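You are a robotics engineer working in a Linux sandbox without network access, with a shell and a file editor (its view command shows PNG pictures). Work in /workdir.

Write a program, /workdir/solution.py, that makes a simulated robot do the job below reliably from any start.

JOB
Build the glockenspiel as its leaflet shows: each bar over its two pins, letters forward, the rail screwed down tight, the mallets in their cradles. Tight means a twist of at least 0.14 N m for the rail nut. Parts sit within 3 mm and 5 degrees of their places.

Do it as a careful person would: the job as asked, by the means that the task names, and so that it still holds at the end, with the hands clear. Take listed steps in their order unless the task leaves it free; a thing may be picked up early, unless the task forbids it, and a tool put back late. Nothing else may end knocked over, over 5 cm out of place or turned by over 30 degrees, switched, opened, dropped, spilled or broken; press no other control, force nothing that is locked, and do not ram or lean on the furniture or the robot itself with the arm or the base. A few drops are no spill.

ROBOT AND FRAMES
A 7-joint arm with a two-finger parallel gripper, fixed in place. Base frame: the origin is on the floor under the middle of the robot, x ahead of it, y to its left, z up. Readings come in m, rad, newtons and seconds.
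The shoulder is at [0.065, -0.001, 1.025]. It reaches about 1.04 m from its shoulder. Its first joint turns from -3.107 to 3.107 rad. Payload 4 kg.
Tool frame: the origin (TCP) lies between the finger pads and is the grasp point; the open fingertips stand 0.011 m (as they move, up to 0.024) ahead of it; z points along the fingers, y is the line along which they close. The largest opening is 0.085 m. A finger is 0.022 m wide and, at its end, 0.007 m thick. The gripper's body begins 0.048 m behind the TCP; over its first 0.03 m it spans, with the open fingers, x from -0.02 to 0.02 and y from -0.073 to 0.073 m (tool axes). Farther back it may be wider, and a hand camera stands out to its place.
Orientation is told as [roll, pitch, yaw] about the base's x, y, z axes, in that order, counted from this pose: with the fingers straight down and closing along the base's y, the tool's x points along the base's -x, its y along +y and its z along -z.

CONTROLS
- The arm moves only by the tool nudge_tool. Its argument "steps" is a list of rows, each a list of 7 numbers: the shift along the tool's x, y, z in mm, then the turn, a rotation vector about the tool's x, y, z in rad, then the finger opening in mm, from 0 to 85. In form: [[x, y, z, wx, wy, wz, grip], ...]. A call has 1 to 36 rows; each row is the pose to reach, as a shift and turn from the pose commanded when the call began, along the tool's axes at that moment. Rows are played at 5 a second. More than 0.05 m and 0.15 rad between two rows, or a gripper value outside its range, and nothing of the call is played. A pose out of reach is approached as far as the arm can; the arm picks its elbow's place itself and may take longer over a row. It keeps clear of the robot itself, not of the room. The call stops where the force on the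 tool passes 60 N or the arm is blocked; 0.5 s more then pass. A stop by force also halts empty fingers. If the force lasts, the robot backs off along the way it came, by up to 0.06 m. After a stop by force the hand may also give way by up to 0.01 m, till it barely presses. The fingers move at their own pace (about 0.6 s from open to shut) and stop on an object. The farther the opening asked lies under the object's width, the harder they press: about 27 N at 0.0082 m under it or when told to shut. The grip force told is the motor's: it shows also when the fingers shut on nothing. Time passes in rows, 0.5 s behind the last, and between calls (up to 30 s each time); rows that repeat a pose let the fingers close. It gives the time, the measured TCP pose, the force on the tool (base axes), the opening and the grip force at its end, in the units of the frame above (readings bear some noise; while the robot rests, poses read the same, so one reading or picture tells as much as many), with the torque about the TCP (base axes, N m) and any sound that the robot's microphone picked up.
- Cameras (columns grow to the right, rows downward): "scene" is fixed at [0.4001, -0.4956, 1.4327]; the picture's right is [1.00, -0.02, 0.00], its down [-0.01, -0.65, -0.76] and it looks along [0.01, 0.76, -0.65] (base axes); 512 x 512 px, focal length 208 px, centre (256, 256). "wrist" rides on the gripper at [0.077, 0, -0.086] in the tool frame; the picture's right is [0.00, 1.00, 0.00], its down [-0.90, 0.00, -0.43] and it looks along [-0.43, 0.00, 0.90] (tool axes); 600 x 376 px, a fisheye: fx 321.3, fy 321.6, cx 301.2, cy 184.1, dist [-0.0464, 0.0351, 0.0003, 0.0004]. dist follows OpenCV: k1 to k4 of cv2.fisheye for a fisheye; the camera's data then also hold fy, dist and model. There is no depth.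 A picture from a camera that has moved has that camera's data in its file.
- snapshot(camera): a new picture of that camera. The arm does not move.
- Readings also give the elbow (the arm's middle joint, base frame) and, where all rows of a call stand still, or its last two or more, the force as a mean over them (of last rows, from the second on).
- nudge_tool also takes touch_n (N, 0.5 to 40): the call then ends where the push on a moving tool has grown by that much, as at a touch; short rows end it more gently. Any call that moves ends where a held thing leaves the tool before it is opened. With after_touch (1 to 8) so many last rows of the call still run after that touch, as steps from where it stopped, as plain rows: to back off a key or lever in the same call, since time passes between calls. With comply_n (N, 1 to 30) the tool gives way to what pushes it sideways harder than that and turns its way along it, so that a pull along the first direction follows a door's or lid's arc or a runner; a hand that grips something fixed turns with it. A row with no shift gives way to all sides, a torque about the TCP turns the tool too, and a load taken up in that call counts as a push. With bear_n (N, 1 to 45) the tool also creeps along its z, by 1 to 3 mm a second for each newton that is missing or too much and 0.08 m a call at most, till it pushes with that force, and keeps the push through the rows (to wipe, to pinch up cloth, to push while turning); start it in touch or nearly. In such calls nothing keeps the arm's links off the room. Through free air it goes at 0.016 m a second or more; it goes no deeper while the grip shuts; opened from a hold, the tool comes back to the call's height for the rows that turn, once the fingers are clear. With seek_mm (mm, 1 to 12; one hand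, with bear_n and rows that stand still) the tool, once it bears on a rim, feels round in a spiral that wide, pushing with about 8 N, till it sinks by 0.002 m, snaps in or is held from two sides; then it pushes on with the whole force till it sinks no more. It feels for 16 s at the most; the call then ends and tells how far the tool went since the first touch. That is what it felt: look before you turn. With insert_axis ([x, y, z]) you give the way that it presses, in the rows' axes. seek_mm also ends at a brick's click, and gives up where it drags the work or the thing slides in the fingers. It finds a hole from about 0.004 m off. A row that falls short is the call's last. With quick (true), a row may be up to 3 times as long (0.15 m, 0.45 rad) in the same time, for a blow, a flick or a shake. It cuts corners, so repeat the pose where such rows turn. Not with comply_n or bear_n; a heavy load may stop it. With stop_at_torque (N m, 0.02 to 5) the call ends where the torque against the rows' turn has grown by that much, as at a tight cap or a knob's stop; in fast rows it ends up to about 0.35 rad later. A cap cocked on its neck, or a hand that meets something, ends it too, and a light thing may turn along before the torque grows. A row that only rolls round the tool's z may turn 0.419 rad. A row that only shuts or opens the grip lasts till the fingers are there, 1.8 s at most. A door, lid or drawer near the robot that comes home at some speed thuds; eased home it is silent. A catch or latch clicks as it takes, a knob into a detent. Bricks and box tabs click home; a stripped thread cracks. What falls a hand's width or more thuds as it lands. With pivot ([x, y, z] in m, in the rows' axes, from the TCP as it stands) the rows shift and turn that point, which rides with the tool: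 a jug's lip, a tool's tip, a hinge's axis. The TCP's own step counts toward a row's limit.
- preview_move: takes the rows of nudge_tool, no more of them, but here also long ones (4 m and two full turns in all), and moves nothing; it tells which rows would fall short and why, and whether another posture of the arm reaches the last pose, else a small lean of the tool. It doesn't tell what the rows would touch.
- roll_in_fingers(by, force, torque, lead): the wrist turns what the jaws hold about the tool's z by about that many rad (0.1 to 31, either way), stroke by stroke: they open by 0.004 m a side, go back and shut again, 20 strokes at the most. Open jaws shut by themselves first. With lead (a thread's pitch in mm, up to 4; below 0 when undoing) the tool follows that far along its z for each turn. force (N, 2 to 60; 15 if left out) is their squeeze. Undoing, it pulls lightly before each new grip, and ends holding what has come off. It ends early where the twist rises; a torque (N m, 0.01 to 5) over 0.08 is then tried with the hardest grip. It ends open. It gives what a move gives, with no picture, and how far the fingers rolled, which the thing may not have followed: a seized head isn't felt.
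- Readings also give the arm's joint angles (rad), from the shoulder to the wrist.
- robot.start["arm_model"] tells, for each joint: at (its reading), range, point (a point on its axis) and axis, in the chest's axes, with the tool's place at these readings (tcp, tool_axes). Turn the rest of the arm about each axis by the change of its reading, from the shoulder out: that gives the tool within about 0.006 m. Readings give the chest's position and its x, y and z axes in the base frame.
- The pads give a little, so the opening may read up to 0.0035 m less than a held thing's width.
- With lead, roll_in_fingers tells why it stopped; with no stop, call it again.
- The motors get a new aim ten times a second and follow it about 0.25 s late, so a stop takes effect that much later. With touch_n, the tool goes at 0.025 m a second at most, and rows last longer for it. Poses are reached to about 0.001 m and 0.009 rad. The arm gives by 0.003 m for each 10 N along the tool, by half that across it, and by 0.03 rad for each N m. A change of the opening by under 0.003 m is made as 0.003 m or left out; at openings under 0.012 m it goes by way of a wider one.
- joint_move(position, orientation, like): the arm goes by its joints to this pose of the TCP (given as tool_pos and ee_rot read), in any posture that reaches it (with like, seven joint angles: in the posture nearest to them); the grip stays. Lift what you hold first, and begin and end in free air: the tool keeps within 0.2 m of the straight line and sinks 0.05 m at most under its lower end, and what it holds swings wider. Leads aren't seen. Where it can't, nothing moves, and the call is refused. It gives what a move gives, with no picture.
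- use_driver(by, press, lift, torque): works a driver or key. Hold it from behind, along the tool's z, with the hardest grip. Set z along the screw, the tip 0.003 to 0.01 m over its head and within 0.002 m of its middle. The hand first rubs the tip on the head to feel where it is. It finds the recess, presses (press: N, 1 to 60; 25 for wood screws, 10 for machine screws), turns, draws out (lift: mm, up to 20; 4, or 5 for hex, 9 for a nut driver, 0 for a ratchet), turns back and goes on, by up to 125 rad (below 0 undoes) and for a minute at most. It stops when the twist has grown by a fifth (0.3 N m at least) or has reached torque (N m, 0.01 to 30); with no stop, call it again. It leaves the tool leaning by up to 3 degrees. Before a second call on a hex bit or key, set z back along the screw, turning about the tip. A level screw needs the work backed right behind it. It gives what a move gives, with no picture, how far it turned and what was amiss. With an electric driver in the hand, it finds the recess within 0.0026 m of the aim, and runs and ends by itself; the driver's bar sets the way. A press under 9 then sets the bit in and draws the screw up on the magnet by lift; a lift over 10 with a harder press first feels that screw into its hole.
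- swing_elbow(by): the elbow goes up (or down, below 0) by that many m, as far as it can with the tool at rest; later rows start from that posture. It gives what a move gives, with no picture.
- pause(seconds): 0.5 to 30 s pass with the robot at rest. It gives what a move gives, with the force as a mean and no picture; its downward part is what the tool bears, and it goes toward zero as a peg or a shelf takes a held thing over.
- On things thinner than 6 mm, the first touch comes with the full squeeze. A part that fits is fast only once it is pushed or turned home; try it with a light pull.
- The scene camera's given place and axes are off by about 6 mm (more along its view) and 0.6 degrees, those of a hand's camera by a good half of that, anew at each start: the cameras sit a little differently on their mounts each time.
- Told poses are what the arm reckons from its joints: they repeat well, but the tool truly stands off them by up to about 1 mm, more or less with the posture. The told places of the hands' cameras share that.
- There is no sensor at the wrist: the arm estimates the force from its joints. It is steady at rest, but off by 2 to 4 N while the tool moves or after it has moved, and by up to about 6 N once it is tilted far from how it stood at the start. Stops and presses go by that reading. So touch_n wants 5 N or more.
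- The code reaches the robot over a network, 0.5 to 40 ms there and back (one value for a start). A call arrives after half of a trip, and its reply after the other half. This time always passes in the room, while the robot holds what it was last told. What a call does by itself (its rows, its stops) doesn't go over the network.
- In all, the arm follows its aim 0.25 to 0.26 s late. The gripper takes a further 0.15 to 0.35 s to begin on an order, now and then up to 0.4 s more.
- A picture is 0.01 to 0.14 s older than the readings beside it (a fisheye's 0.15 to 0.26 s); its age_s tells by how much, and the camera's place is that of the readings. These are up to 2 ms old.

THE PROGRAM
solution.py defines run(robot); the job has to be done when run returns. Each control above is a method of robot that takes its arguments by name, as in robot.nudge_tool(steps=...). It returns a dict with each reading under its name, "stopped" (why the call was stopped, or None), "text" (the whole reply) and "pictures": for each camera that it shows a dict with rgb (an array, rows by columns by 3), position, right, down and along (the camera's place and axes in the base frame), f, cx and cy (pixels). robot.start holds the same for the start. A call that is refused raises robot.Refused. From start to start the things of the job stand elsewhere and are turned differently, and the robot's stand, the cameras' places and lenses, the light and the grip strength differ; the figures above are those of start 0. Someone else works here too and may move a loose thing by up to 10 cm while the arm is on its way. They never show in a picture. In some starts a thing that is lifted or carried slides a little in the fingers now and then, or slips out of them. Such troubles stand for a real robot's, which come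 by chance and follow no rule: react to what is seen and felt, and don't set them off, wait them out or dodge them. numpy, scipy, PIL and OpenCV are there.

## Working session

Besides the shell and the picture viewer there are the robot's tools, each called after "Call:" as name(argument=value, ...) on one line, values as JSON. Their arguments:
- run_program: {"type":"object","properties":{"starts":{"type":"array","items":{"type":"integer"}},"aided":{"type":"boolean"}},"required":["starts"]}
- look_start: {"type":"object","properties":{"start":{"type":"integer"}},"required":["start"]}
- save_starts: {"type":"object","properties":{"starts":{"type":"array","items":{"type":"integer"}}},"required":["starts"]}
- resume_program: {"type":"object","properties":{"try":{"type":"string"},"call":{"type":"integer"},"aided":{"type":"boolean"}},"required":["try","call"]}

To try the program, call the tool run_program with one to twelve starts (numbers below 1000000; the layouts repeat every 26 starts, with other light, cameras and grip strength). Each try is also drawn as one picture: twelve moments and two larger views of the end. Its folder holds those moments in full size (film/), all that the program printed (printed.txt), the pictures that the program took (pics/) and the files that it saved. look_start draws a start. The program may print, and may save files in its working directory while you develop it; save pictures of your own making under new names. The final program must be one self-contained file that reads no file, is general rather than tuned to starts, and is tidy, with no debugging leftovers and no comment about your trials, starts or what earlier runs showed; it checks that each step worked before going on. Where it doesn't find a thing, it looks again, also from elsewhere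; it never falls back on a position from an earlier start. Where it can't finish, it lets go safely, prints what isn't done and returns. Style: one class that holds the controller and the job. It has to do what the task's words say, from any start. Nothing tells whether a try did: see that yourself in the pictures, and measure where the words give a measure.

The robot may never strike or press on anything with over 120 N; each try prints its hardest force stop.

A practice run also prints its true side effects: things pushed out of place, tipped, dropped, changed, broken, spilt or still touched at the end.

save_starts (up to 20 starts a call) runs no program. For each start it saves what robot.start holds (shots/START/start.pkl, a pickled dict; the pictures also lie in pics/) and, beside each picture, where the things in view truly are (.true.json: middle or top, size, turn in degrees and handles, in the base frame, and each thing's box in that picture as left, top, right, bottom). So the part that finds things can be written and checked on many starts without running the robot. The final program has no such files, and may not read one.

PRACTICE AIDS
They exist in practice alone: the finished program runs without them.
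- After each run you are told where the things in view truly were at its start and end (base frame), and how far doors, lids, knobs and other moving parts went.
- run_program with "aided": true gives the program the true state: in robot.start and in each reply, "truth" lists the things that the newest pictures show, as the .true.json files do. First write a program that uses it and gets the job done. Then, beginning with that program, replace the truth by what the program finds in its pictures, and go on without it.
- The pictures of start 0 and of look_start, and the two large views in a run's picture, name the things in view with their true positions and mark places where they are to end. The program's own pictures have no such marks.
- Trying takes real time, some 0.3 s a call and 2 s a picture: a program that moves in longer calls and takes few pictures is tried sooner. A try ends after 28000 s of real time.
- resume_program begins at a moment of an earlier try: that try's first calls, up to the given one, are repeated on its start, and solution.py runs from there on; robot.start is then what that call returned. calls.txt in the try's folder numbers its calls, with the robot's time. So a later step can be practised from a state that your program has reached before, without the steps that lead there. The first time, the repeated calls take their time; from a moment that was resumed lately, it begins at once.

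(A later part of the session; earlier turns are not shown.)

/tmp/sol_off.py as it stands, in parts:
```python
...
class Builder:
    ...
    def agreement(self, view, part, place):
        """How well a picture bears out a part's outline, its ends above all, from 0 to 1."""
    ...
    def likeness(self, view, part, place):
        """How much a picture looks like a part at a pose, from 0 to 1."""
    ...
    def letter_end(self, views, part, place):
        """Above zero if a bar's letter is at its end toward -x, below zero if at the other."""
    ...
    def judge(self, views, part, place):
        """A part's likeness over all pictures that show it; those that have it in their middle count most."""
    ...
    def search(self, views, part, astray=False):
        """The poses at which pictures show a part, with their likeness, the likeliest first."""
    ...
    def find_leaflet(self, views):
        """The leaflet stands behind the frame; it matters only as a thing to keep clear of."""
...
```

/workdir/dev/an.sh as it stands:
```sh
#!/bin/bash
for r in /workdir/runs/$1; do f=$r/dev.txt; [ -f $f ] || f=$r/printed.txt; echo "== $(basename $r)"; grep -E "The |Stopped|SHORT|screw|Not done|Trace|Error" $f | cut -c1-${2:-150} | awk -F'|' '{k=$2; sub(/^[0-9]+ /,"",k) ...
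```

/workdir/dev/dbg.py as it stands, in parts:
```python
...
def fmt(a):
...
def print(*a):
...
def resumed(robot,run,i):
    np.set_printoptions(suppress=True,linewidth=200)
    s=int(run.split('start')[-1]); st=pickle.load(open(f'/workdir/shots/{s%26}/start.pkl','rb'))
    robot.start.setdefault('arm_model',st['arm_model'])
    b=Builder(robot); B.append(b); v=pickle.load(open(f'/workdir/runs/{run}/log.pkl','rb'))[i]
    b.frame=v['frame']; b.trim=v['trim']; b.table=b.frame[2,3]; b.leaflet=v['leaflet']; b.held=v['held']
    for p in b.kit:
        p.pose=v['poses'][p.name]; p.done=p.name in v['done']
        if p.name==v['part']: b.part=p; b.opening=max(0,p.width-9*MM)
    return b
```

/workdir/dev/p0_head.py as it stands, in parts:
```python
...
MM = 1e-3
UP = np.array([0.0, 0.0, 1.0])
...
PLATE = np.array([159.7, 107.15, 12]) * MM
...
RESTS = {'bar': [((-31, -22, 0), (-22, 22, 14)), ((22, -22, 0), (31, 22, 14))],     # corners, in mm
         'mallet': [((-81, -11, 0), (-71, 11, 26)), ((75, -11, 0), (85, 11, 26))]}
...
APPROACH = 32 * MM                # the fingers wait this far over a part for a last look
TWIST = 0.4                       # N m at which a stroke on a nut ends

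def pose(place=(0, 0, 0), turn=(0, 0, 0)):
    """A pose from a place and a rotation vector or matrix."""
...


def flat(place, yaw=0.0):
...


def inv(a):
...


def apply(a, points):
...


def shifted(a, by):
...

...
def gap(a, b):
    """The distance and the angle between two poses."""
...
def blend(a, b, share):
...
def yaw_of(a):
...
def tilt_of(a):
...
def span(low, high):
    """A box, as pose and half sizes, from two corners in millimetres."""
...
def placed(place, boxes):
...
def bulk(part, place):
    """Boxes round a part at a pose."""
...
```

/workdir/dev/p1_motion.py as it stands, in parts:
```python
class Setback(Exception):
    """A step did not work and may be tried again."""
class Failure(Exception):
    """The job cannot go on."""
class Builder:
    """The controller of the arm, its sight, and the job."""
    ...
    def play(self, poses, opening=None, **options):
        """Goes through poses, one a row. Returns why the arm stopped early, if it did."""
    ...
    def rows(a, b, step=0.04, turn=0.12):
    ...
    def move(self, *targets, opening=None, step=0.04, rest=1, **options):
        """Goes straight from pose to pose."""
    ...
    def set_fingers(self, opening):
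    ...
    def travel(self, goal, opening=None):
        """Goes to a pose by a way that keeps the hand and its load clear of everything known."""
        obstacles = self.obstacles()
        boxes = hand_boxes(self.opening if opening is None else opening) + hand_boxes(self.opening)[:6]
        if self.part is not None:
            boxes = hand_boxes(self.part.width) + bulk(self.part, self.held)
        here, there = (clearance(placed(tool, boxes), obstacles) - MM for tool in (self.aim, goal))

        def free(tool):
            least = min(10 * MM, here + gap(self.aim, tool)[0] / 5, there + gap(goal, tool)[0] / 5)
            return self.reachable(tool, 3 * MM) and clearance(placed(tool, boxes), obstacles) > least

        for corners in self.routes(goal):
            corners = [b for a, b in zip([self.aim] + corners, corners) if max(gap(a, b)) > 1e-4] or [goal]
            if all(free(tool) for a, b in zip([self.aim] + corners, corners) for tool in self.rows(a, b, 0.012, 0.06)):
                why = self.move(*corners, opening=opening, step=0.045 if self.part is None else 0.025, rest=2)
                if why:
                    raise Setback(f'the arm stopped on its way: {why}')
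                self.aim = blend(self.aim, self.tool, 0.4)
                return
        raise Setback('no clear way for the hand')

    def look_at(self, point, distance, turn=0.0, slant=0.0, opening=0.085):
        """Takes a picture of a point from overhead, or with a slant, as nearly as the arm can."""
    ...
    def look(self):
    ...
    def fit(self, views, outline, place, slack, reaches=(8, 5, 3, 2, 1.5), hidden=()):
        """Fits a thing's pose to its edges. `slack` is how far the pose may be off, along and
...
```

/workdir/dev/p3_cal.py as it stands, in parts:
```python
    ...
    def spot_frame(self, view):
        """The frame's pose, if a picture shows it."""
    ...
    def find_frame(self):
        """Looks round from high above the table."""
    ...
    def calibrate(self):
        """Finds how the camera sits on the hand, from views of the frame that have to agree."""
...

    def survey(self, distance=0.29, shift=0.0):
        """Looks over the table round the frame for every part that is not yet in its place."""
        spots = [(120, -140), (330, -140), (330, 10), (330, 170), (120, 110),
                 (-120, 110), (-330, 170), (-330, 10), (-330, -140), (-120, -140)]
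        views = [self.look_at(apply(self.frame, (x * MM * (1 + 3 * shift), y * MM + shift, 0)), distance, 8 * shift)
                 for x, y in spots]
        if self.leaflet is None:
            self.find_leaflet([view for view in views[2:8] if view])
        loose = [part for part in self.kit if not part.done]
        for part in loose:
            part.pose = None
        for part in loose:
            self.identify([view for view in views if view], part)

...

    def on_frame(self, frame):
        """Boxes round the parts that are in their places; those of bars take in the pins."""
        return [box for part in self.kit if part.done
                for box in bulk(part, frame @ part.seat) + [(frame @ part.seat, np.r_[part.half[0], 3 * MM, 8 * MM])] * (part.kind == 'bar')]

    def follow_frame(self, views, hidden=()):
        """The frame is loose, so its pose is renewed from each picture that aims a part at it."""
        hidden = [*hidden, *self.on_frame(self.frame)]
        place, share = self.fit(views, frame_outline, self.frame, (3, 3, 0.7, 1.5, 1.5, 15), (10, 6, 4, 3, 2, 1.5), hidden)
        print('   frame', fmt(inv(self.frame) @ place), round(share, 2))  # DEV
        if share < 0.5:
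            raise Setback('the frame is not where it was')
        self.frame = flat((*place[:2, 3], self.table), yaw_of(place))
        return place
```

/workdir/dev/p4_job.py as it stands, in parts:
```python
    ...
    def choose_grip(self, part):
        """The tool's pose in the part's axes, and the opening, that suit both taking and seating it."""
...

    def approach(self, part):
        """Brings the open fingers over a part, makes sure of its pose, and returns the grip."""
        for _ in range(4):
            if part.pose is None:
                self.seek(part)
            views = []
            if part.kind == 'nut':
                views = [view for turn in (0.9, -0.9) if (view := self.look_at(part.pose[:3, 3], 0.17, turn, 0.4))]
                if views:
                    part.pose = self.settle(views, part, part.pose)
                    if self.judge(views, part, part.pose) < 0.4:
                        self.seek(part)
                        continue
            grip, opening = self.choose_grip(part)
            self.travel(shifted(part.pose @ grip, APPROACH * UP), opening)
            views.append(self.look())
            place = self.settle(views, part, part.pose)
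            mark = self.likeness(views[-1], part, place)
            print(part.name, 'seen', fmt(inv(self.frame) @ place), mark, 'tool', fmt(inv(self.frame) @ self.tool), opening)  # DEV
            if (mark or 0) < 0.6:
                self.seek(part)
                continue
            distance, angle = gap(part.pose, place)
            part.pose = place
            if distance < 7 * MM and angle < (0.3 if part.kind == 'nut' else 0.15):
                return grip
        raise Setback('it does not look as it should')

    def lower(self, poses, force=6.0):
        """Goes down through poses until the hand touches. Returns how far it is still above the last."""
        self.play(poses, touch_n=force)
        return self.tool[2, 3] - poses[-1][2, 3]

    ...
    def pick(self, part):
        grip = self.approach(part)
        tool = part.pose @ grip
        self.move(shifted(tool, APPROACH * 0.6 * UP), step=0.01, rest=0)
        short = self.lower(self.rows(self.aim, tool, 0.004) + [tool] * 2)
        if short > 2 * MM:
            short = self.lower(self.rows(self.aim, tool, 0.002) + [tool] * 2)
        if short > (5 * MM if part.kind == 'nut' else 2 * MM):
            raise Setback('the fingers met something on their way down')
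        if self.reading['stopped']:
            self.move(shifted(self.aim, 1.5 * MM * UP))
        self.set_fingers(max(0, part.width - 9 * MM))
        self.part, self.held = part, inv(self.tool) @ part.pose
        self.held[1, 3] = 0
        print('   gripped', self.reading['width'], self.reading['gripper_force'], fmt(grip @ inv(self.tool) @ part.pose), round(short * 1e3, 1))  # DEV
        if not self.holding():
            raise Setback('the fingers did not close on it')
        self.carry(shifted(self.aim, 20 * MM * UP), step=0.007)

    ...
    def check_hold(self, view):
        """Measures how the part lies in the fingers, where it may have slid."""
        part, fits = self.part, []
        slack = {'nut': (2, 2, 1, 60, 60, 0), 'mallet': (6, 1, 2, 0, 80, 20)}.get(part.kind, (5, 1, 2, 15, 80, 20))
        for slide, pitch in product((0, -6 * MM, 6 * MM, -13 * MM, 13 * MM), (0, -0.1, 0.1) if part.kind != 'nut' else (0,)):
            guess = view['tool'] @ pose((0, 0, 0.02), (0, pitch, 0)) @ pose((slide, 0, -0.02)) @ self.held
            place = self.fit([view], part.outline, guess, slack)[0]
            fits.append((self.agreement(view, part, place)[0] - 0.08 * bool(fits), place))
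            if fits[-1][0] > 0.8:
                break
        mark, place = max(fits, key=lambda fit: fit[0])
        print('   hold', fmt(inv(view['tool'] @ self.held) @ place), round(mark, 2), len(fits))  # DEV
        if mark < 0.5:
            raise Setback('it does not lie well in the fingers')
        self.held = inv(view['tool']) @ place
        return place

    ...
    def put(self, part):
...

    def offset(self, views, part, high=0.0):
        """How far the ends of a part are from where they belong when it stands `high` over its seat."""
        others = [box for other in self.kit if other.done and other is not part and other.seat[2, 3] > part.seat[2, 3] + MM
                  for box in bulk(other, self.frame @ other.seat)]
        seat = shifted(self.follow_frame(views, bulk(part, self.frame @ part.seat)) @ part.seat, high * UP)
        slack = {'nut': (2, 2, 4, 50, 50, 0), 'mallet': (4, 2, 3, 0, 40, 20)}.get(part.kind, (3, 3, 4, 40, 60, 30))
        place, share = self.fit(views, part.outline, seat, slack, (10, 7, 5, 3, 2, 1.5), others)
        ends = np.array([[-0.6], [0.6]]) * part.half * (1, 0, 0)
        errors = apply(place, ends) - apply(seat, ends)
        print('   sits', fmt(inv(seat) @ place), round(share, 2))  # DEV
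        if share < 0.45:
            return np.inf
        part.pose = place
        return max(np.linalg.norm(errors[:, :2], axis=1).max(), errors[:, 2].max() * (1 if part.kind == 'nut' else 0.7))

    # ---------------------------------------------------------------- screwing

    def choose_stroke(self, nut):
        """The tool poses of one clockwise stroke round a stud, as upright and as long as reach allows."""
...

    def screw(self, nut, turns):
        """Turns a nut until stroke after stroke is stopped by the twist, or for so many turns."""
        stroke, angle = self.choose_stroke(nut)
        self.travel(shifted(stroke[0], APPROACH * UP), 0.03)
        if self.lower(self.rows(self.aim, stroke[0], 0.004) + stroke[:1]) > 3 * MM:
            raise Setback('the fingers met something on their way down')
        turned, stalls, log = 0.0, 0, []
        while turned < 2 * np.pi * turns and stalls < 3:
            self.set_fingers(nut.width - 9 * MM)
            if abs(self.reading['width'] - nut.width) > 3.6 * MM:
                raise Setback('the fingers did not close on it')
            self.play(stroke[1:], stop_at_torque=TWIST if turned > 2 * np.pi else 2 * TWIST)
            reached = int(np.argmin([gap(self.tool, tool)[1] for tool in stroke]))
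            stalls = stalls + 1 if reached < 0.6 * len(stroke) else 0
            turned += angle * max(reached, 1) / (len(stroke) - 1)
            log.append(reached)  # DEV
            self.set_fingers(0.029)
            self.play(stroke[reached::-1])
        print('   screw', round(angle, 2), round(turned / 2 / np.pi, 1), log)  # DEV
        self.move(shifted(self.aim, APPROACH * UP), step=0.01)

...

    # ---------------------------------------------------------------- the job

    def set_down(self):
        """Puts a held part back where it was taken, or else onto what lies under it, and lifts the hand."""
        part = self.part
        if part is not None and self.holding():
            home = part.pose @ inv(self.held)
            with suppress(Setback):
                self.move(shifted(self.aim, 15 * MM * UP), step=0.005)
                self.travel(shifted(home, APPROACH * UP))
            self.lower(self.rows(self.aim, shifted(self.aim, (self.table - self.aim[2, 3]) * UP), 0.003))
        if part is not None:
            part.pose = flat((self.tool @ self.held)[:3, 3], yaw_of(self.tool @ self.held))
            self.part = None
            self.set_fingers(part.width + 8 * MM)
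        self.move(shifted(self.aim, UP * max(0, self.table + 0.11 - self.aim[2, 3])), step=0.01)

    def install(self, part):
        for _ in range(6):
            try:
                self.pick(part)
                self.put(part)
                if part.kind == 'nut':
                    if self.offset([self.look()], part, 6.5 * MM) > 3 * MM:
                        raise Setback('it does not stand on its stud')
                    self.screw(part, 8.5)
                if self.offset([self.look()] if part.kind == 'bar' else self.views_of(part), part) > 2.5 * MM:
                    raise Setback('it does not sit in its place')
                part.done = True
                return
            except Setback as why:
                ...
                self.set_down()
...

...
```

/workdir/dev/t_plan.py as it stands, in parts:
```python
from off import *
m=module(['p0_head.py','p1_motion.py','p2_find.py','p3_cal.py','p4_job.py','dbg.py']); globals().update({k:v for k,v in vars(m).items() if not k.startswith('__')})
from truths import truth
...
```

```bash
cd /workdir/dev; cat > ed.py <<'E'
def sub(f,a,b,n=1):
    s=open(f).read(); assert s.count(a)>=1,(f,a[:60]); open(f,'w').write(s.replace(a,b) if n==0 else s.replace(a,b,n))
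def between(f,a,b,new):
    s=open(f).read(); i=s.index(a); j=s.index(b,i) if b else len(s); open(f,'w').write(s[:i]+new+s[j:])
E
python - <<'E'
from ed import *
f='p3_cal.py'
between(f,"    def survey(","    def on_frame(",'''    def survey(self, distance, shift):
        """Pictures of the whole table round the frame."""
        spots = [(120, -140), (330, -140), (330, 10), (330, 170), (120, 110),
                 (-120, 110), (-330, 170), (-330, 10), (-330, -140), (-120, -140)]
        views = [self.look_at(apply(self.frame, (x * MM * (1 + 3 * shift), y * MM + shift, 0)), distance, 8 * shift)
                 for x, y in spots]
        if self.leaflet is None:
            self.find_leaflet([view for view in views[2:8] if view])
        return [view for view in views if view]

    def take_stock(self):
        """Finds the parts, gives each nut the nearer stud, and notes what the parts rest on."""
        for distance, shift in SURVEYS:
            views = self.survey(distance, shift)
            for part in self.kit:
                for mark, place in self.search(views, part)[:1] if part.pose is None else ():
                    if mark > 0.6:
                        self.note(views, part, place)
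            if all(part.pose is not None for part in self.kit):
                break
        left, right = (part for part in self.kit if part.kind == 'nut')
        if left.pose is not None and right.pose is not None and (right.pose - left.pose)[:3, 3] @ self.frame[:3, 0] < 0:
            left.pose, right.pose = right.pose, left.pose
        for part in self.kit:
            if part.pose is not None and part.kind in RESTS and part.pose[2, 3] > self.table + 0.8 * part.rests[0]:
                self.fixtures += placed(flat((*part.pose[:2, 3], self.table), yaw_of(part.pose)),
                                        [span(*corners) for corners in RESTS[part.kind]])

    # ---------------------------------------------------------------- keeping track

    def note(self, views, part, place):
        """Takes a pose for a part, a bar's with its letter at the proper end."""
        turned = part.kind == 'bar' and self.letter_end(views, part, place) < 0
        part.pose = place @ flat((0, 0, 0), np.pi * turned)

    def close_views(self, part, place):
        """Three pictures of a place from different sides."""
        distance = 0.16 + 0.17 * part.length
        views = [self.look_at(place[:3, 3], distance, turn, slant) for turn, slant in ((0.9, 0.4), (-0.9, 0.4), (0, -0.4))]
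        return [view for view in views if view]

    def settle(self, views, part, place):
        """Fits a part's pose freely, and then as lying level on the table or a rest if it nearly does."""
        slack = {'nut': (3, 3, 6, 120, 120, 0), 'mallet': (6, 5, 8, 0, 80, 60)}.get(part.kind, (6, 5, 8, 120, 100, 60))
        place = self.fit(views, part.outline, place, slack, (14, 10, 7, 5, 3, 2, 1.5))[0]
        height, rests = place[2, 3] - self.table, part.rests
        if (np.abs(apply(inv(self.frame), place[:3, 3])[:2]) < PLATE[:2]).all():
            rests = np.array([PLATE[2] + part.half[2]])
        rest = rests[np.argmin(np.abs(rests - height))]
        if abs(rest - height) < 2.5 * MM and tilt_of(place) < 0.15 and abs(place[2, 0]) * part.half[0] < 2 * MM:
            level = flat((*place[:2, 3], self.table + rest), yaw_of(place))
            place = self.fit(views, part.outline, level, (3, 3, 0, 0, 0, 30 * (part.kind != 'nut')), (5, 3, 2, 1.5))[0]
        return place

    def examine(self, part, guess):
        """Looks closely whether a part lies at a pose or near it, and notes just how."""
        part.pose = guess
        views = self.close_views(part, guess)
        found = [(self.judge(views, part, place), place) for place in [self.settle(views, part, guess)]] if views else []
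        if not found or found[0][0] < 0.7:
            near = [self.settle(views, part, place) for _, place in self.search(views, part, astray=True)[:2]]
            found += [(self.judge(views, part, place), place) for place in near]
        mark, place = max(found, key=lambda entry: entry[0], default=(0, None))
        print(part.name, 'examined', fmt(inv(self.frame) @ place) if found else None, np.round([f[0] for f in found], 2))  # DEV
        part.pose = None
        if mark > 0.5:
            self.note(views, part, place)
        return part.pose is not None

    def locate(self, part):
        """Finds a part anew: where it last was, round that place, or anywhere on the table."""
        def sweeps():
            if last is not None:
                middle = np.r_[last[:2, 3], self.table]
                views = [self.look_at(middle + self.frame[:3, :3] @ by, 0.27, turn)
                         for by, turn in (((0, -0.06, 0), 0), ((-0.07, 0.04, 0), 0.4), ((0.07, 0.04, 0), -0.4))]
                yield [view for view in views if view]
            for distance, shift in SURVEYS:
                yield self.survey(distance, shift)

        last = part.pose
        if last is not None and self.examine(part, last):
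            return
        for views in sweeps():
            if any(mark > 0.4 and self.examine(part, place) for mark, place in self.search(views, part, astray=True)[:2]):
                return
        raise Failure(f'the {part.name} is not to be seen')

''')
between(f,"    def follow_frame(",None,'''    def follow_frame(self, views, hidden=()):
        """The frame is loose, so its pose is renewed from each picture that aims a part at it."""
        hidden = [*hidden, *self.on_frame(self.frame)]
        place, share = self.fit(views, frame_outline, self.frame, (3, 3, 0.7, 1.5, 1.5, 15), (10, 6, 4, 3, 2, 1.5), hidden)
        print('   frame', fmt(inv(self.frame) @ place), round(share, 2))  # DEV
        if share < 0.45:
            raise Setback('the frame is not where it was')
        self.frame = flat((*place[:2, 3], self.table), yaw_of(place))
        return place

    def check_frame(self):
        """Looks from high above whether the frame still stands where it stood."""
        view = self.look_at(self.frame[:3, 3], 0.34)
        place = view and self.spot_frame(view)
        if place is not None:
            self.frame = flat((*place[:2, 3], self.table), yaw_of(place))
''')
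sub('p0_head.py',"TWIST = 0.4 ","SURVEYS = ((0.29, 0.0), (0.25, 0.06), (0.25, -0.06))      # camera distance, shift of the looks\nTWIST = 0.4 ")
f='p4_job.py'
between(f,"    def approach(","    def lower(",'''    def approach(self, part):
        """Brings the open fingers over a part, makes sure that it still lies there, and returns the grip."""
        for _ in range(3):
            grip, opening = self.choose_grip(part)
            self.travel(shifted(part.pose @ grip, APPROACH * UP), opening)
            view = self.look()
            slack = (2, 2, 0, 0, 0, 0) if part.kind == 'nut' else (4, 4, 0, 0, 0, 40)
            place = self.fit([view], part.outline, part.pose, slack, (10, 7, 5, 3, 2, 1.5))[0]
            mark = self.likeness(view, part, place)
            print(part.name, 'seen', fmt(inv(self.frame) @ place), round(mark, 2), 'tool', fmt(inv(self.frame) @ self.tool), opening)  # DEV
            if mark < 0.5:
                break
            distance, angle = gap(part.pose, place)
            part.pose = place
            if distance < 7 * MM and angle < 0.15:
                return grip
        raise Setback('it is not where it was')

''')
sub(f,"self.set_fingers(max(0, part.width - 9 * MM))","self.set_fingers(0.0)")
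sub(f,"self.agreement(view, part, place)[0] - 0.08","self.agreement(view, part, place) - 0.08")
between(f,"    def offset(","    # ---------------------------------------------------------------- screwing",'''    def offset(self, views, part):
        """How far the ends of a part are beside its seat and above it; infinite if it is not there."""
        others = [box for other in self.kit if other.done and other is not part and other.seat[2, 3] > part.seat[2, 3] + MM
                  for box in bulk(other, self.frame @ other.seat)]
        seat = self.follow_frame(views, bulk(part, self.frame @ part.seat)) @ part.seat
        slack = {'nut': (2, 2, 3, 50, 50, 0), 'mallet': (4, 2, 2, 0, 15, 20),
                 'rail': (3, 3, 3, 20, 15, 10), 'bar': (3, 3, 4, 40, 60, 30)}[part.kind]
        place, share = max((self.fit(views, part.outline, shifted(seat, high * UP), slack, (8, 5, 3, 2, 1.5), others)
                            for high in (0, 3 * MM, 6 * MM)[:3 if part.kind == 'nut' else 1]), key=lambda fit: fit[1])
        ends = np.array([[-0.6], [0.6]]) * part.half * (1, 0, 0)
        errors = apply(place, ends) - apply(seat, ends)
        print('   sits', part.name, len(views), fmt(inv(seat) @ place), round(share, 2))  # DEV
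        if share < 0.45:
            return np.inf, np.inf
        return np.linalg.norm(errors[:, :2], axis=1).max(), errors[:, 2].max()

    def sits(self, part, views=None):
        """Whether a part lies in its place; a nut may still stand high on its stud."""
        beside, above = self.offset(views or self.close_views(part, self.frame @ part.seat), part)
        return beside < 2.2 * MM and above < (9.5 if part.kind == 'nut' else 3.5) * MM

''')
between(f,"    def screw(","    # ---------------------------------------------------------------- the job",'''    def twist(self, nut, stroke):
        """Makes one stroke on a nut with the hardest grip. Tells whether the nut stood fast: then the
        twist ends the stroke, or the pads ride over the nut's knurls and are forced apart."""
        self.aim = blend(self.aim, self.tool, 0.6)
        self.play(stroke[:1] * 2)
        self.set_fingers(0.0)
        widths, count, stopped = [self.reading['width']], 4 if len(stroke) > 10 else 2, None
        if abs(widths[0] - nut.width) > 3.6 * MM:
            raise Setback('the fingers did not close on it')
        for first in range(1, len(stroke), count):
            stopped = self.play(stroke[first:first + count], stop_at_torque=TWIST)
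            widths.append(self.reading['width'])
            if stopped:
                break
        self.log.append(f"{np.diff(widths).max() * 1e3:.1f}{'S' if stopped else ''}")  # DEV
        self.set_fingers(0.029)
        self.move(stroke[0], rest=0)
        return bool(stopped) or np.diff(widths).max() > 0.5 * MM

    def screw(self, nut):
        """Turns a nut until it stands fast stroke after stroke, and looks whether it is down on the rail."""
        stroke, angle = self.choose_stroke(nut)
        self.travel(shifted(stroke[0], APPROACH * UP), 0.03)
        if self.lower(self.rows(self.aim, stroke[0], 0.004) + stroke[:1]) > 3 * MM:
            raise Setback('the fingers met something on their way down')
        fast = 0
        self.log = []  # DEV
        for _ in range(int(8 * 2 * np.pi / angle)):
            fast = fast + 1 if self.twist(nut, stroke) else 0
            if fast == 3:
                break
        print('   screw', round(angle, 2), round(len(self.log) * angle / 2 / np.pi, 1), *self.log)  # DEV
        self.move(shifted(self.aim, APPROACH * UP), step=0.01)
        if fast < 3 or self.offset(self.close_views(nut, self.frame @ nut.seat), nut)[1] > 1.5 * MM:
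            raise Setback('it is not yet tight on the rail')

''')
between(f,"    def install(",None,'''    def install(self, part, sure=True):
        """Takes a part to its place. After each setback it looks afresh where the part and the frame are."""
        for attempt in range(8):
            try:
                if attempt > 1:
                    self.check_frame()
                near = part.pose is not None and gap(part.pose, self.frame @ part.seat)[0] < 20 * MM
                if not (near and self.sits(part)):
                    if attempt or near or part.pose is None or part.kind == 'nut':
                        self.locate(part)
                    self.pick(part)
                    self.put(part)
                    if not self.sits(part, [self.look()] if part.kind in ('bar', 'nut') else None):
                        raise Setback('it does not sit in its place')
                if part.kind == 'nut':
                    self.screw(part)
                part.done = True
                return
            except Setback as why:
                print(f'The {part.name}: {why}.')
                self.set_down()
        raise Failure(f'the {part.name} could not be fitted')

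    def complete(self, kind):
        """Installs all parts of a kind, and again those that a last look does not find in their places."""
        parts = [part for part in self.kit if part.kind == kind]
        for _ in range(3):
            for part in parts:
                if not part.done:
                    self.install(part)
            if kind in ('rail', 'nut'):
                return
            views = self.close_views(parts[0], self.frame @ parts[len(parts) // 2].seat)
            for part in parts:
                part.done = self.sits(part, views)
            if all(part.done for part in parts):
                return
        raise Failure(f'the {kind}s do not stay in their places')

    def prepare(self):
        for _ in range(3):
            try:
                self.find_frame()
                self.calibrate()
                return self.take_stock()
            except Setback as why:
                print(f'Getting ready: {why}.')
                self.rise(0.25)
        raise Failure('the work cannot be made out')

    def rise(self, height):
        self.move(shifted(self.aim, UP * max(0, self.table + height - self.aim[2, 3])), step=0.015)

    def build(self):
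        try:
            self.prepare()
            for kind in ('bar', 'rail', 'nut', 'mallet'):
                self.complete(kind)
        except (Setback, Failure, self.robot.Refused) as why:
            print(f'Stopped: {why}.')
        with suppress(Setback, self.robot.Refused):
            self.set_down()
            self.rise(0.2)
        missing = [part.name for part in self.kit if not part.done]
        print('Not done: ' + ', '.join(missing) + '.' if missing else 'The glockenspiel is built.')


def run(robot):
    Builder(robot).build()
''')
sub(f,"def install(self, part, sure=True)","def install(self, part)")
sub(f,"        self.move(shifted(self.aim, UP * max(0, self.table + 0.11 - self.aim[2, 3])), step=0.01)","        self.rise(0.11)")
sub('p1_motion.py',"step=0.045 if self.part is None else 0.025","step=0.045 if self.part is None else 0.022")
E
sed -i 's/self.opening=max(0,p.width-9\*MM)/self.opening=0/; s/b.opening=max(0,p.width-9\*MM)/b.opening=0.0/' dbg.py
./mk.sh p4_job.py dbg.py; python t_plan.py $(seq 0 25) 2>&1 | cut -c1-220
```

```text
0 r0.00/442/31 n0.00/599/35/L135/s2.2 RIGHT NUT:NO CLEAR WAY FOR THE HAND m0.00/664/20 m0.60/674/20 11
1 r0.00/490/31 n0.00/418/35/L265/s2.2 n0.20/440/35/L234/s1.8 m0.15/684/20 m0.60/686/20 11
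2 r0.00/361/31 n0.00/600/35/L173/s2.2 n0.00/355/35/L251/s2.2 m0.00/629/20 m0.15/665/20 11
3 r0.00/499/31/roll0.08/0.725 n0.20/673/35/L73/s1.6 n0.20/441/35/L246/s1.6 m0.30/690/20 m0.75/677/20 13
4 r0.00/423/31 n0.00/641/35/L212/s2.2 n0.00/481/35/L220/s2.2 m0.00/682/20 m0.45/672/20 12
5 r0.00/465/31 n0.20/664/35/L166/s2.2 n0.20/711/35/L17/s1.8 m0.15/676/20 m0.64/688/20 10
6 r0.00/429/31 n0.20/701/35/L23/s2.2 n0.00/693/35/L50/s2.2 m0.00/668/20 m0.45/697/20 10
7 r0.00/481/31 n0.20/671/35/L123/s2.2 n0.00/453/35/L276/s2.2 m0.00/653/20 m0.60/694/20 12
8 b0.45/689/38 r0.00/499/31 n0.20/492/35/L240/s1.8 n0.60/664/35/L244/s1.5 m0.15/663/20 m0.64/698/20 11
9 r0.00/491/31 n0.00/414/35/L256/s2.2 n0.40/664/35/L114/s1.8 m0.00/653/20 m0.75/680/20 9
10 r0.00/411/31 n0.00/425/35/L224/s2.2 n0.20/701/35/L100/s2.2 m0.00/679/20 m0.45/692/20 9
11 r0.00/483/31 n0.00/421/35/L256/s2.2 n0.60/688/35/L17/s1.8 m0.00/674/20 m0.60/698/20 8
12 r0.00/476/31 n0.00/710/35/L39/s2.2 n0.40/713/35/L192/s2.2 m0.00/624/20 m0.51/694/20 9
13 r0.00/426/31 n0.00/683/35/L31/s2.2 n0.75/699/35/L88/s2.2 m0.00/613/20 m0.39/680/20 8
14 r0.00/403/31 n0.00/610/35/L21/s2.2 n0.00/445/35/L199/s2.2 m0.45/561/15 m0.45/657/20 10
15 r0.00/484/31 n0.00/481/35/L207/s2.2 n0.20/694/35/L37/s1.6 m0.45/591/15 m0.64/691/20 9
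16 b0.45/706/38 r0.00/541/31/roll0.08/0.726 n0.20/645/35/L75/s1.6 n0.40/481/35/L232/s1.5 m0.30/695/20 m0.78/692/20 12
17 r0.00/508/31 n0.00/526/35/L139/s2.2 n0.20/402/35/L246/s1.8 m0.15/584/20 m0.64/679/20 11
18 r0.00/476/31 n0.00/640/35/L25/s2.2 n0.40/674/35/L48/s1.8 m0.45/585/15 m0.60/678/20 9
19 r0.00/419/31 n0.00/369/35/L233/s2.2 RIGHT NUT:NO CLEAR WAY FOR THE HAND m0.00/640/20 m0.45/673/20 10
20 r0.00/456/31 n0.40/695/35/L5/s2.2 n0.00/569/35/L247/s2.2 m0.15/655/20 m0.60/689/20 10
21 r0.00/479/31 n0.00/577/35/L83/s2.2 n0.40/667/35/L15/s2.2 m0.00/682/20 m0.64/698/20 9
22 r0.00/447/31 n0.20/712/35/L71/s2.2 n0.20/668/35/L122/s2.2 m0.00/636/20 m0.60/685/20 10
23 r0.00/456/31 n0.00/680/35/L102/s2.2 n0.90/719/35/L13/s1.8 m0.15/658/20 m0.75/682/20 10
24 r0.00/523/31/roll0.16/0.725 n0.40/470/35/L239/s1.5 n0.40/483/35/L302/s1.5 m0.30/659/20 m0.75/697/20 14
25 r0.00/488/31 n0.00/666/35/L46/s2.2 RIGHT NUT:THERE IS NO ROOM FOR THE FINGERS m0.00/695/20 m0.75/679/20 9
```

Call:
run_program(starts=[4,3,7,0,25,24], aided=true)

```text
start 4: the program ran to its end; ended at 478 s after 312 calls; force stops 0; side effects: none; picture: runs/026_start4/film.png
truly, at the start (base frame, m): glockenspiel frame middle [0.538, 0.326, 0.756], turned -40.0 degrees; tone bar middle [0.273, 0.468, 0.742], turned -46.0 degrees; tone bar middle [0.728, -0.032, 0.742], turned -47.0 degrees; tone bar middle [0.621, 0.082, 0.742], turned -47.0 degrees; tone bar middle [0.201, 0.543, 0.742], turned -46.0 degrees; tone bar middle [0.657, 0.044, 0.742], turned -47.0 degrees; tone bar middle [0.309, 0.431, 0.742], turned -46.0 degrees; tone bar middle [0.692, 0.006, 0.742], turned -47.0 degrees; tone bar middle [0.237, 0.506, 0.742], turned -46.0 degrees; keeper rail middle [0.388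, 0.218, 0.729], turned -41.0 degrees; mallet middle [0.388, 0.609, 0.744], turned -46.0 degrees; mallet middle [0.809, 0.145, 0.744], turned -47.0 degrees; rail nut middle [0.311, 0.589, 0.736], turned 26.0 degrees; rail nut middle [0.533, 0.079, 0.731], turned -136.0 degrees; parts rest middle [0.298, 0.528, 0.738], turned -46.0 degrees; c six piano key middle [0.051, 0.711, 0.794], turned to -0.0 degrees (shut 0.0, open 3.0)
truly, at the end (base frame, m): glockenspiel frame middle [0.538, 0.326, 0.756], turned -40.0 degrees; tone bar middle [0.473, 0.417, 0.759], turned -40.0 degrees; tone bar middle [0.497, 0.399, 0.759], turned -40.0 degrees; tone bar middle [0.522, 0.38, 0.759], turned -40.0 degrees; tone bar middle [0.547, 0.361, 0.759], turned -41.0 degrees; tone bar middle [0.573, 0.342, 0.759], turned -40.0 degrees; tone bar middle [0.598, 0.323, 0.759], turned -41.0 degrees; tone bar middle [0.622, 0.305, 0.759], turned -40.0 degrees; tone bar middle [0.646, 0.285, 0.759], turned -40.0 degrees; keeper rail middle [0.388, 0.218, 0.729], turned -41.0 degrees; mallet middle [0.388, 0.609, 0.744], turned -46.0 degrees; mallet middle [0.809, 0.145, 0.744], turned -47.0 degrees; rail nut middle [0.311, 0.589, 0.736], turned 26.0 degrees; rail nut middle [0.533, 0.079, 0.731], turned -136.0 degrees; glockenspiel leaflet middle [0.786, 0.433, 0.858], turned -48.0 degrees; parts rest middle [0.718, 0.066, 0.738], turned -47.0 degrees
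truly, parts that move: c six piano key turns from 0 (shut) to 3 (open) degrees: -0 at the start, -0 to -0 on the way, -0 at the end; a sharp five piano key turns from 0 (shut) to 3 (open) degrees: -0 at the start, -0 to -0 on the way, -0 at the end; b five piano key turns from 0 (shut) to 3 (open) degrees: -0 at the start, -0 to -0 on the way, -0 at the end
left ['yellow bar', 'purple bar', 'rail', 'left nut', 'right nut', 'rear mallet', 'front mallet']

start 3: the program ran to its end; ended at 179 s after 107 calls; force stops 0; side effects: none; picture: runs/026_start3/film.png
truly, at the start (base frame, m): glockenspiel frame middle [0.598, 0.407, 0.756], turned -50.0 degrees; tone bar middle [0.354, 0.538, 0.742], turned -44.0 degrees; tone bar middle [0.788, 0.056, 0.742], turned -42.0 degrees; tone bar middle [0.672, 0.161, 0.742], turned -42.0 degrees; tone bar middle [0.28, 0.611, 0.742], turned -44.0 degrees; tone bar middle [0.711, 0.126, 0.742], turned -42.0 degrees; tone bar middle [0.391, 0.501, 0.742], turned -44.0 degrees; tone bar middle [0.75, 0.091, 0.742], turned -42.0 degrees; tone bar middle [0.317, 0.574, 0.742], turned -44.0 degrees; keeper rail middle [0.479, 0.284, 0.729], turned -45.0 degrees; mallet middle [0.464, 0.682, 0.744], turned -44.0 degrees; mallet middle [0.854, 0.24, 0.744], turned -42.0 degrees; rail nut middle [0.366, 0.667, 0.736], turned 82.0 degrees; rail nut middle [0.517, 0.195, 0.731], turned -135.0 degrees; parts rest middle [0.77, 0.153, 0.738], turned -42.0 degrees; patch lead middle [0.863, -0.072, 0.728]
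truly, at the end (base frame, m): glockenspiel frame middle [0.598, 0.407, 0.756], turned -50.0 degrees; tone bar middle [0.444, 0.506, 0.73], turned -49.0 degrees; tone bar middle [0.788, 0.056, 0.742], turned -42.0 degrees; tone bar middle [0.672, 0.161, 0.742], turned -42.0 degrees; tone bar middle [0.28, 0.611, 0.742], turned -44.0 degrees; tone bar middle [0.711, 0.126, 0.742], turned -42.0 degrees; tone bar middle [0.383, 0.512, 0.742], turned -43.0 degrees; tone bar middle [0.75, 0.091, 0.742], turned -42.0 degrees; tone bar middle [0.317, 0.574, 0.742], turned -44.0 degrees; keeper rail middle [0.479, 0.284, 0.729], turned -45.0 degrees; mallet middle [0.464, 0.682, 0.744], turned -44.0 degrees; mallet middle [0.854, 0.24, 0.744], turned -42.0 degrees; rail nut middle [0.366, 0.667, 0.736], turned 82.0 degrees; rail nut middle [0.517, 0.195, 0.731], turned -135.0 degrees; parts rest middle [0.377, 0.599, 0.738], turned -44.0 degrees; glockenspiel leaflet middle [0.792, 0.565, 0.858], turned -46.0 degrees
truly, parts that move: c six piano key turns from 0 (shut) to 3 (open) degrees: -0 at the start, -0 to -0 on the way, -0 at the end
left ['red bar', 'orange bar', 'yellow bar', 'green bar', 'teal bar', 'blue bar', 'purple bar', 'pink bar', 'rail', 'left nut', 'right nut', 'rear mallet', 'front mallet']

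start 7: the program ran to its end; ended at 297 s after 187 calls; force stops 0; side effects: none; picture: runs/026_start7/film.png
truly, at the start (base frame, m): glockenspiel frame middle [0.58, 0.255, 0.756], turned -43.0 degrees; tone bar middle [0.339, 0.382, 0.742], turned -42.0 degrees; tone bar middle [0.773, -0.084, 0.742], turned -57.0 degrees; tone bar middle [0.689, 0.047, 0.742], turned -57.0 degrees; tone bar middle [0.262, 0.451, 0.742], turned -42.0 degrees; tone bar middle [0.717, 0.003, 0.742], turned -57.0 degrees; tone bar middle [0.378, 0.347, 0.742], turned -42.0 degrees; tone bar middle [0.745, -0.04, 0.742], turned -57.0 degrees; tone bar middle [0.301, 0.416, 0.742], turned -42.0 degrees; keeper rail middle [0.48, 0.144, 0.729], turned -48.0 degrees; mallet middle [0.443, 0.531, 0.744], turned -42.0 degrees; mallet middle [0.885, 0.076, 0.744], turned -57.0 degrees; rail nut middle [0.473, 0.604, 0.731], turned 112.0 degrees; rail nut middle [0.51, 0.037, 0.731], turned 145.0 degrees; parts rest middle [0.781, 0.014, 0.738], turned -57.0 degrees
truly, at the end (base frame, m): glockenspiel frame middle [0.58, 0.255, 0.756], turned -43.0 degrees; tone bar middle [0.52, 0.348, 0.759], turned -43.0 degrees; tone bar middle [0.543, 0.328, 0.759], turned -43.0 degrees; tone bar middle [0.567, 0.31, 0.759], turned -43.0 degrees; tone bar middle [0.591, 0.289, 0.759], turned -44.0 degrees; tone bar middle [0.614, 0.27, 0.759], turned -43.0 degrees; tone bar middle [0.638, 0.25, 0.759], turned -43.0 degrees; tone bar middle [0.662, 0.229, 0.759], turned -42.0 degrees; tone bar middle [0.686, 0.209, 0.759], turned -43.0 degrees; keeper rail middle [0.48, 0.144, 0.729], turned -48.0 degrees; mallet middle [0.443, 0.531, 0.744], turned -42.0 degrees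; mallet middle [0.885, 0.076, 0.744], turned -57.0 degrees; rail nut middle [0.473, 0.604, 0.731], turned 112.0 degrees; rail nut middle [0.51, 0.037, 0.731], turned 145.0 degrees; glockenspiel leaflet middle [0.835, 0.406, 0.858], turned -47.0 degrees; parts rest middle [0.781, 0.014, 0.738], turned -57.0 degrees
truly, parts that move: c six piano key turns from 0 (shut) to 3 (open) degrees: -0 at the start, -0 to -0 on the way, -0 at the end; b five piano key turns from 0 (shut) to 3 (open) degrees: -0 at the start, -0 to -0 on the way, -0 at the end
left ['pink bar', 'rail', 'left nut', 'right nut', 'rear mallet', 'front mallet']

start 0: the program ran to its end; ended at 223 s after 133 calls; force stops 0; side effects: none; picture: runs/026_start0/film.png
truly, at the start (base frame, m): glockenspiel frame middle [0.569, 0.305, 0.756], turned -45.0 degrees; tone bar middle [0.301, 0.427, 0.742], turned -46.0 degrees; tone bar middle [0.763, -0.037, 0.742], turned -41.0 degrees; tone bar middle [0.645, 0.065, 0.742], turned -41.0 degrees; tone bar middle [0.229, 0.502, 0.742], turned -46.0 degrees; tone bar middle [0.684, 0.031, 0.742], turned -41.0 degrees; tone bar middle [0.337, 0.389, 0.742], turned -46.0 degrees; tone bar middle [0.724, -0.003, 0.742], turned -41.0 degrees; tone bar middle [0.265, 0.465, 0.742], turned -46.0 degrees; keeper rail middle [0.43, 0.184, 0.729], turned -48.0 degrees; mallet middle [0.416, 0.568, 0.744], turned -46.0 degrees; mallet middle [0.825, 0.148, 0.744], turned -41.0 degrees; rail nut middle [0.323, 0.537, 0.736], turned -44.0 degrees; c six piano key middle [0.086, 0.676, 0.794], turned to -0.0 degrees (shut 0.0, open 3.0); b five piano key middle [0.064, 0.684, 0.794], turned to -0.0 degrees (shut 0.0, open 3.0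); a five piano key middle [0.047, 0.702, 0.794], turned to -0.0 degrees (shut 0.0, open 3.0)
truly, at the end (base frame, m): glockenspiel frame middle [0.569, 0.305, 0.756], turned -45.0 degrees; tone bar middle [0.511, 0.401, 0.759], turned -45.0 degrees; tone bar middle [0.535, 0.38, 0.759], turned -45.0 degrees; tone bar middle [0.666, 0.048, 0.742], turned -41.0 degrees; tone bar middle [0.229, 0.502, 0.742], turned -46.0 degrees; tone bar middle [0.685, 0.031, 0.742], turned -41.0 degrees; tone bar middle [0.337, 0.389, 0.742], turned -46.0 degrees; tone bar middle [0.724, -0.003, 0.742], turned -41.0 degrees; tone bar middle [0.265, 0.465, 0.742], turned -46.0 degrees; keeper rail middle [0.43, 0.184, 0.729], turned -48.0 degrees; mallet middle [0.416, 0.568, 0.744], turned -46.0 degrees; mallet middle [0.825, 0.148, 0.744], turned -41.0 degrees; rail nut middle [0.323, 0.537, 0.736], turned -44.0 degrees; rail nut middle [0.99, 0.263, 0.731], turned 114.0 degrees; parts rest middle [0.743, 0.06, 0.738], turned -41.0 degrees; patch lead middle [0.828, -0.178, 0.728]
truly, parts that move: c six piano key turns from 0 (shut) to 3 (open) degrees: -0 at the start, -0 to -0 on the way, -0 at the end; b five piano key turns from 0 (shut) to 3 (open) degrees: -0 at the start, -0 to -0 on the way, -0 at the end; a five piano key turns from 0 (shut) to 3 (open) degrees: -0 at the start, -0 to -0 on the way, -0 at the end; a sharp five piano key turns from 0 (shut) to 3 (open) degrees: -0 at the start, -0 to -0 on the way, -0 at the end
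left ['yellow bar', 'green bar', 'teal bar', 'blue bar', 'purple bar', 'pink bar', 'rail', 'left nut', 'right nut', 'rear mallet', 'front mallet']

start 25: the program ran to its end; ended at 335 s after 219 calls; force stops 0; side effects: none; picture: runs/026_start25/film.png
truly, at the start (base frame, m): glockenspiel frame middle [0.561, 0.363, 0.756], turned -47.0 degrees; tone bar middle [0.281, 0.48, 0.742], turned -48.0 degrees; tone bar middle [0.79, 0.035, 0.742], turned -34.0 degrees; tone bar middle [0.661, 0.122, 0.742], turned -34.0 degrees; tone bar middle [0.211, 0.558, 0.742], turned -48.0 degrees; tone bar middle [0.704, 0.093, 0.742], turned -34.0 degrees; tone bar middle [0.316, 0.442, 0.742], turned -48.0 degrees; tone bar middle [0.747, 0.064, 0.742], turned -34.0 degrees; tone bar middle [0.246, 0.519, 0.742], turned -48.0 degrees; keeper rail middle [0.433, 0.268, 0.729], turned -38.0 degrees; mallet middle [0.4, 0.618, 0.744], turned -48.0 degrees; mallet middle [0.829, 0.227, 0.744], turned -34.0 degrees; rail nut middle [0.312, 0.615, 0.736], turned 21.0 degrees; rail nut middle [0.89, 0.294, 0.731], turned 89.0 degrees; parts rest middle [0.308, 0.54, 0.738], turned -48.0 degrees
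truly, at the end (base frame, m): glockenspiel frame middle [0.561, 0.363, 0.756], turned -47.0 degrees; tone bar middle [0.506, 0.46, 0.759], turned -47.0 degrees; tone bar middle [0.529, 0.439, 0.759], turned -47.0 degrees; tone bar middle [0.552, 0.418, 0.759], turned -47.0 degrees; tone bar middle [0.574, 0.396, 0.759], turned -47.0 degrees; tone bar middle [0.597, 0.375, 0.759], turned -47.0 degrees; tone bar middle [0.619, 0.354, 0.759], turned -47.0 degrees; tone bar middle [0.642, 0.332, 0.759], turned -47.0 degrees; tone bar middle [0.663, 0.311, 0.759], turned -47.0 degrees; keeper rail middle [0.433, 0.268, 0.729], turned -38.0 degrees; mallet middle [0.4, 0.618, 0.744], turned -48.0 degrees; mallet middle [0.829, 0.227, 0.744], turned -34.0 degrees; rail nut middle [0.312, 0.615, 0.736], turned 21.0 degrees; rail nut middle [0.89, 0.294, 0.731], turned 89.0 degrees; glockenspiel leaflet middle [0.753, 0.533, 0.858], turned -45.0 degrees; parts rest middle [0.759, 0.129, 0.738], turned -34.0 degrees
truly, parts that move: c six piano key turns from 0 (shut) to 3 (open) degrees: -0 at the start, -0 to -0 on the way, -0 at the end; a sharp five piano key turns from 0 (shut) to 3 (open) degrees: -0 at the start, -0 to -0 on the way, -0 at the end; b five piano key turns from 0 (shut) to 3 (open) degrees: -0 at the start, -0 to -0 on the way, -0 at the end
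left ['red bar', 'purple bar', 'rail', 'left nut', 'right nut', 'rear mallet', 'front mallet']

start 24: the program ran to its end; ended at 325 s after 209 calls; force stops 0; side effects: none; picture: runs/026_start24/film.png
truly, at the start (base frame, m): glockenspiel frame middle [0.591, 0.456, 0.756], turned -48.0 degrees; tone bar middle [0.291, 0.537, 0.742], turned -44.0 degrees; tone bar middle [0.803, 0.112, 0.742], turned -44.0 degrees; tone bar middle [0.69, 0.22, 0.742], turned -44.0 degrees; tone bar middle [0.216, 0.61, 0.742], turned -44.0 degrees; tone bar middle [0.727, 0.184, 0.742], turned -44.0 degrees; tone bar middle [0.329, 0.501, 0.742], turned -44.0 degrees; tone bar middle [0.765, 0.148, 0.742], turned -44.0 degrees; tone bar middle [0.254, 0.573, 0.742], turned -44.0 degrees; keeper rail middle [0.472, 0.305, 0.729], turned -51.0 degrees; mallet middle [0.4, 0.683, 0.744], turned -44.0 degrees; mallet middle [0.874, 0.294, 0.744], turned -44.0 degrees; rail nut middle [0.449, 0.368, 0.731], turned -1.0 degrees; rail nut middle [0.591, 0.139, 0.731], turned 59.0 degrees
truly, at the end (base frame, m): glockenspiel frame middle [0.591, 0.456, 0.756], turned -48.0 degrees; tone bar middle [0.537, 0.554, 0.759], turned -48.0 degrees; tone bar middle [0.56, 0.532, 0.759], turned -48.0 degrees; tone bar middle [0.581, 0.511, 0.759], turned -48.0 degrees; tone bar middle [0.604, 0.489, 0.759], turned -47.0 degrees; tone bar middle [0.627, 0.467, 0.759], turned -47.0 degrees; tone bar middle [0.649, 0.446, 0.759], turned -47.0 degrees; tone bar middle [0.671, 0.424, 0.759], turned -47.0 degrees; tone bar middle [0.692, 0.402, 0.759], turned -48.0 degrees; keeper rail middle [0.472, 0.305, 0.729], turned -51.0 degrees; mallet middle [0.4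, 0.683, 0.744], turned -44.0 degrees; mallet middle [0.874, 0.294, 0.744], turned -44.0 degrees; rail nut middle [0.449, 0.368, 0.731], turned -1.0 degrees; rail nut middle [0.591, 0.139, 0.731], turned 59.0 degrees; glockenspiel leaflet middle [0.73, 0.639, 0.858], turned -45.0 degrees; parts rest middle [0.314, 0.599, 0.738], turned -44.0 degrees
truly, parts that move: c six piano key turns from 0 (shut) to 3 (open) degrees: -0 at the start, -0 to -0 on the way, -0 at the end; a sharp five piano key turns from 0 (shut) to 3 (open) degrees: -0 at the start, -0 to -0 on the way, -0 at the end; b five piano key turns from 0 (shut) to 3 (open) degrees: -0 at the start, -0 to -0 on the way, -0 at the end; g sharp five piano key turns from 0 (shut) to 3 (open) degrees: -0 at the start, -0 to -0 on the way, -0 at the end
left ['yellow bar', 'rail', 'left nut', 'right nut', 'rear mallet', 'front mallet']
```

```bash
cd /workdir/dev; ./an.sh '026*' 120 | head -50; grep -E "sits|examined" ../runs/026_start25/dev.txt | tail -22 | cut -c1-120; sed -n 1,14p ../runs/026_start3/dev.txt | cut -c1-170
```

```text
== 026_start0
111|25 The yellow bar: the fingers did not close on it.
124|28 The yellow bar: there is no room for the fingers.
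220|52 Stopped: the yellow bar could not be fitted.
223|52 Not done: yellow bar, green bar, teal bar, blue bar, purple bar, pink bar, rail, left nut, right nut, rear mallet
== 026_start24
320|77 Stopped: the bars do not stay in their places.
325|77 Not done: yellow bar, rail, left nut, right nut, rear mallet, front mallet.
== 026_start25
330|83 Stopped: the bars do not stay in their places.
335|83 Not done: red bar, purple bar, rail, left nut, right nut, rear mallet, front mallet.
== 026_start3
73|17 The red bar: the arm stopped on its way: stopped in row 7: the held thing left the tool; the commanded pose is now
84|20 The red bar: there is no room for the fingers.
176|44 Stopped: the red bar could not be fitted.
179|44 Not done: red bar, orange bar, yellow bar, green bar, teal bar, blue bar, purple bar, pink bar, rail, left nut, r
== 026_start4
158|45 The yellow bar: the fingers did not close on it.
222|57 The teal bar: the arm stopped on its way: stopped in row 5: the held thing left the tool; the commanded pose is n
242|61 The teal bar: the fingers did not close on it.
267|66 SHORT 0.006 0.008 [-0.25  1.13 -0.66  1.08  0.49  1.21  0.55] None 0.629
290|71 The teal bar: the fingers did not close on it.
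473|116 Stopped: the bars do not stay in their places.
478|116 Not done: yellow bar, purple bar, rail, left nut, right nut, rear mallet, front mallet.
== 026_start7
292|67 Stopped: the bars do not stay in their places.
297|67 Not done: pink bar, rail, left nut, right nut, rear mallet, front mallet.
287|71    sits teal bar 3 [ 0.35 -0.4   0.87] [-0.81 -0.53 -0.14] 0.75
287|71    sits blue bar 3 [ 0.32 -0.39  0.43] [-0.22 -0.18 -0.44] 0.9
287|71    sits purple bar 3 [ 0.68 -0.98  4.17] [-7.74 -2.13  0.43] 0.66
287|71    sits pink bar 3 [ 0.02 -0.12  2.25] [10.16 -0.57 -0.29] 0.83
298|74    sits purple bar 3 [ 0.44 -0.54  1.16] [-1.76 -0.37  0.21] 0.75
308|77    sits red bar 3 [ 0.19 -0.17  0.64] [ 0.48 -0.16 -0.12] 0.71
308|77    sits orange bar 3 [ 0.25 -0.03 -0.61] [9.55 0.14 0.01] 0.83
308|77    sits yellow bar 3 [ 0.75 -0.42  3.14] [-10.12  -0.14   0.  ] 0.85
308|77    sits green bar 3 [ 0.71 -0.66  2.81] [-9.26 -0.25  0.04] 0.8
308|77    sits teal bar 3 [ 0.56 -0.55  0.9 ] [ 0.63 -0.39 -0.2 ] 0.77
308|77    sits blue bar 3 [ 0.42 -0.46  1.37] [ 3.54 -0.66 -0.48] 0.83
308|77    sits purple bar 3 [ 0.74 -0.63  4.49] [-9.76 -2.06  0.48] 0.63
308|77    sits pink bar 3 [0.55 0.26 3.16] [ 9.96 -0.32 -0.39] 0.84
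320|80    sits purple bar 3 [ 0.49 -0.32  0.8 ] [-0.99 -0.03  0.28] 0.68
330|83    sits red bar 3 [-0.54 -1.21  1.27] [-1.6  -2.17 -2.5 ] 0.62
330|83    sits orange bar 3 [ 0.17  0.   -0.53] [10.49  0.07 -0.  ] 0.82
330|83    sits yellow bar 3 [ 0.57 -0.41  3.11] [-10.11  -0.09  -0.  ] 0.83
330|83    sits green bar 3 [ 0.48 -0.62  2.82] [-10.12  -0.26   0.02] 0.81
330|83    sits teal bar 3 [ 0.46 -0.32  0.99] [-1.86 -0.43 -0.14] 0.78
330|83    sits blue bar 3 [ 0.39 -0.26  0.85] [ 0.52 -0.31 -0.43] 0.88
330|83    sits purple bar 3 [ 0.52 -0.55  3.8 ] [-14.16  -2.1    0.33] 0.62
330|83    sits pink bar 3 [0.06 0.19 2.85] [10.69 -0.3  -0.44] 0.81
65|17 red bar seen [-256.54 -103.68   19.38] [-0.73 -0.11 95.86] 1.0 tool [-257.21 -104.09   72.42] [179.31  -0.23  95.88] 0.038000000000000006
70|17    gripped 0.0247 25.6 [-0.23  0.34 -0.13] [-0.05  0.12 -0.01] 0.0
73|17 The red bar: the arm stopped on its way: stopped in row 7: the held thing left the tool; the commanded pose is now the measured one.
84|20 red bar examined [-174.3   -55.7     6.86] [21.94 -0.04 91.73] [0.07 0.78 0.78]
84|20 The red bar: there is no room for the fingers.
100|24 red bar examined [-173.26  -56.34    8.01] [22.1   0.3  91.71] [0.74]
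100|24 The red bar: there is no room for the fingers.
115|28 red bar examined [-173.09  -56.06    7.85] [22.    0.23 91.68] [0.72]
115|28 The red bar: there is no room for the fingers.
130|32 red bar examined [-173.39  -55.88    8.28] [22.02  0.22 91.71] [0.71]
130|32 The red bar: there is no room for the fingers.
145|36 red bar examined [-173.66  -55.63    7.57] [21.91  0.32 91.72] [0.71]
145|36 The red bar: there is no room for the fingers.
160|40 red bar examined [-173.83  -56.22    8.09] [22.06  0.32 91.71] [0.71]
```

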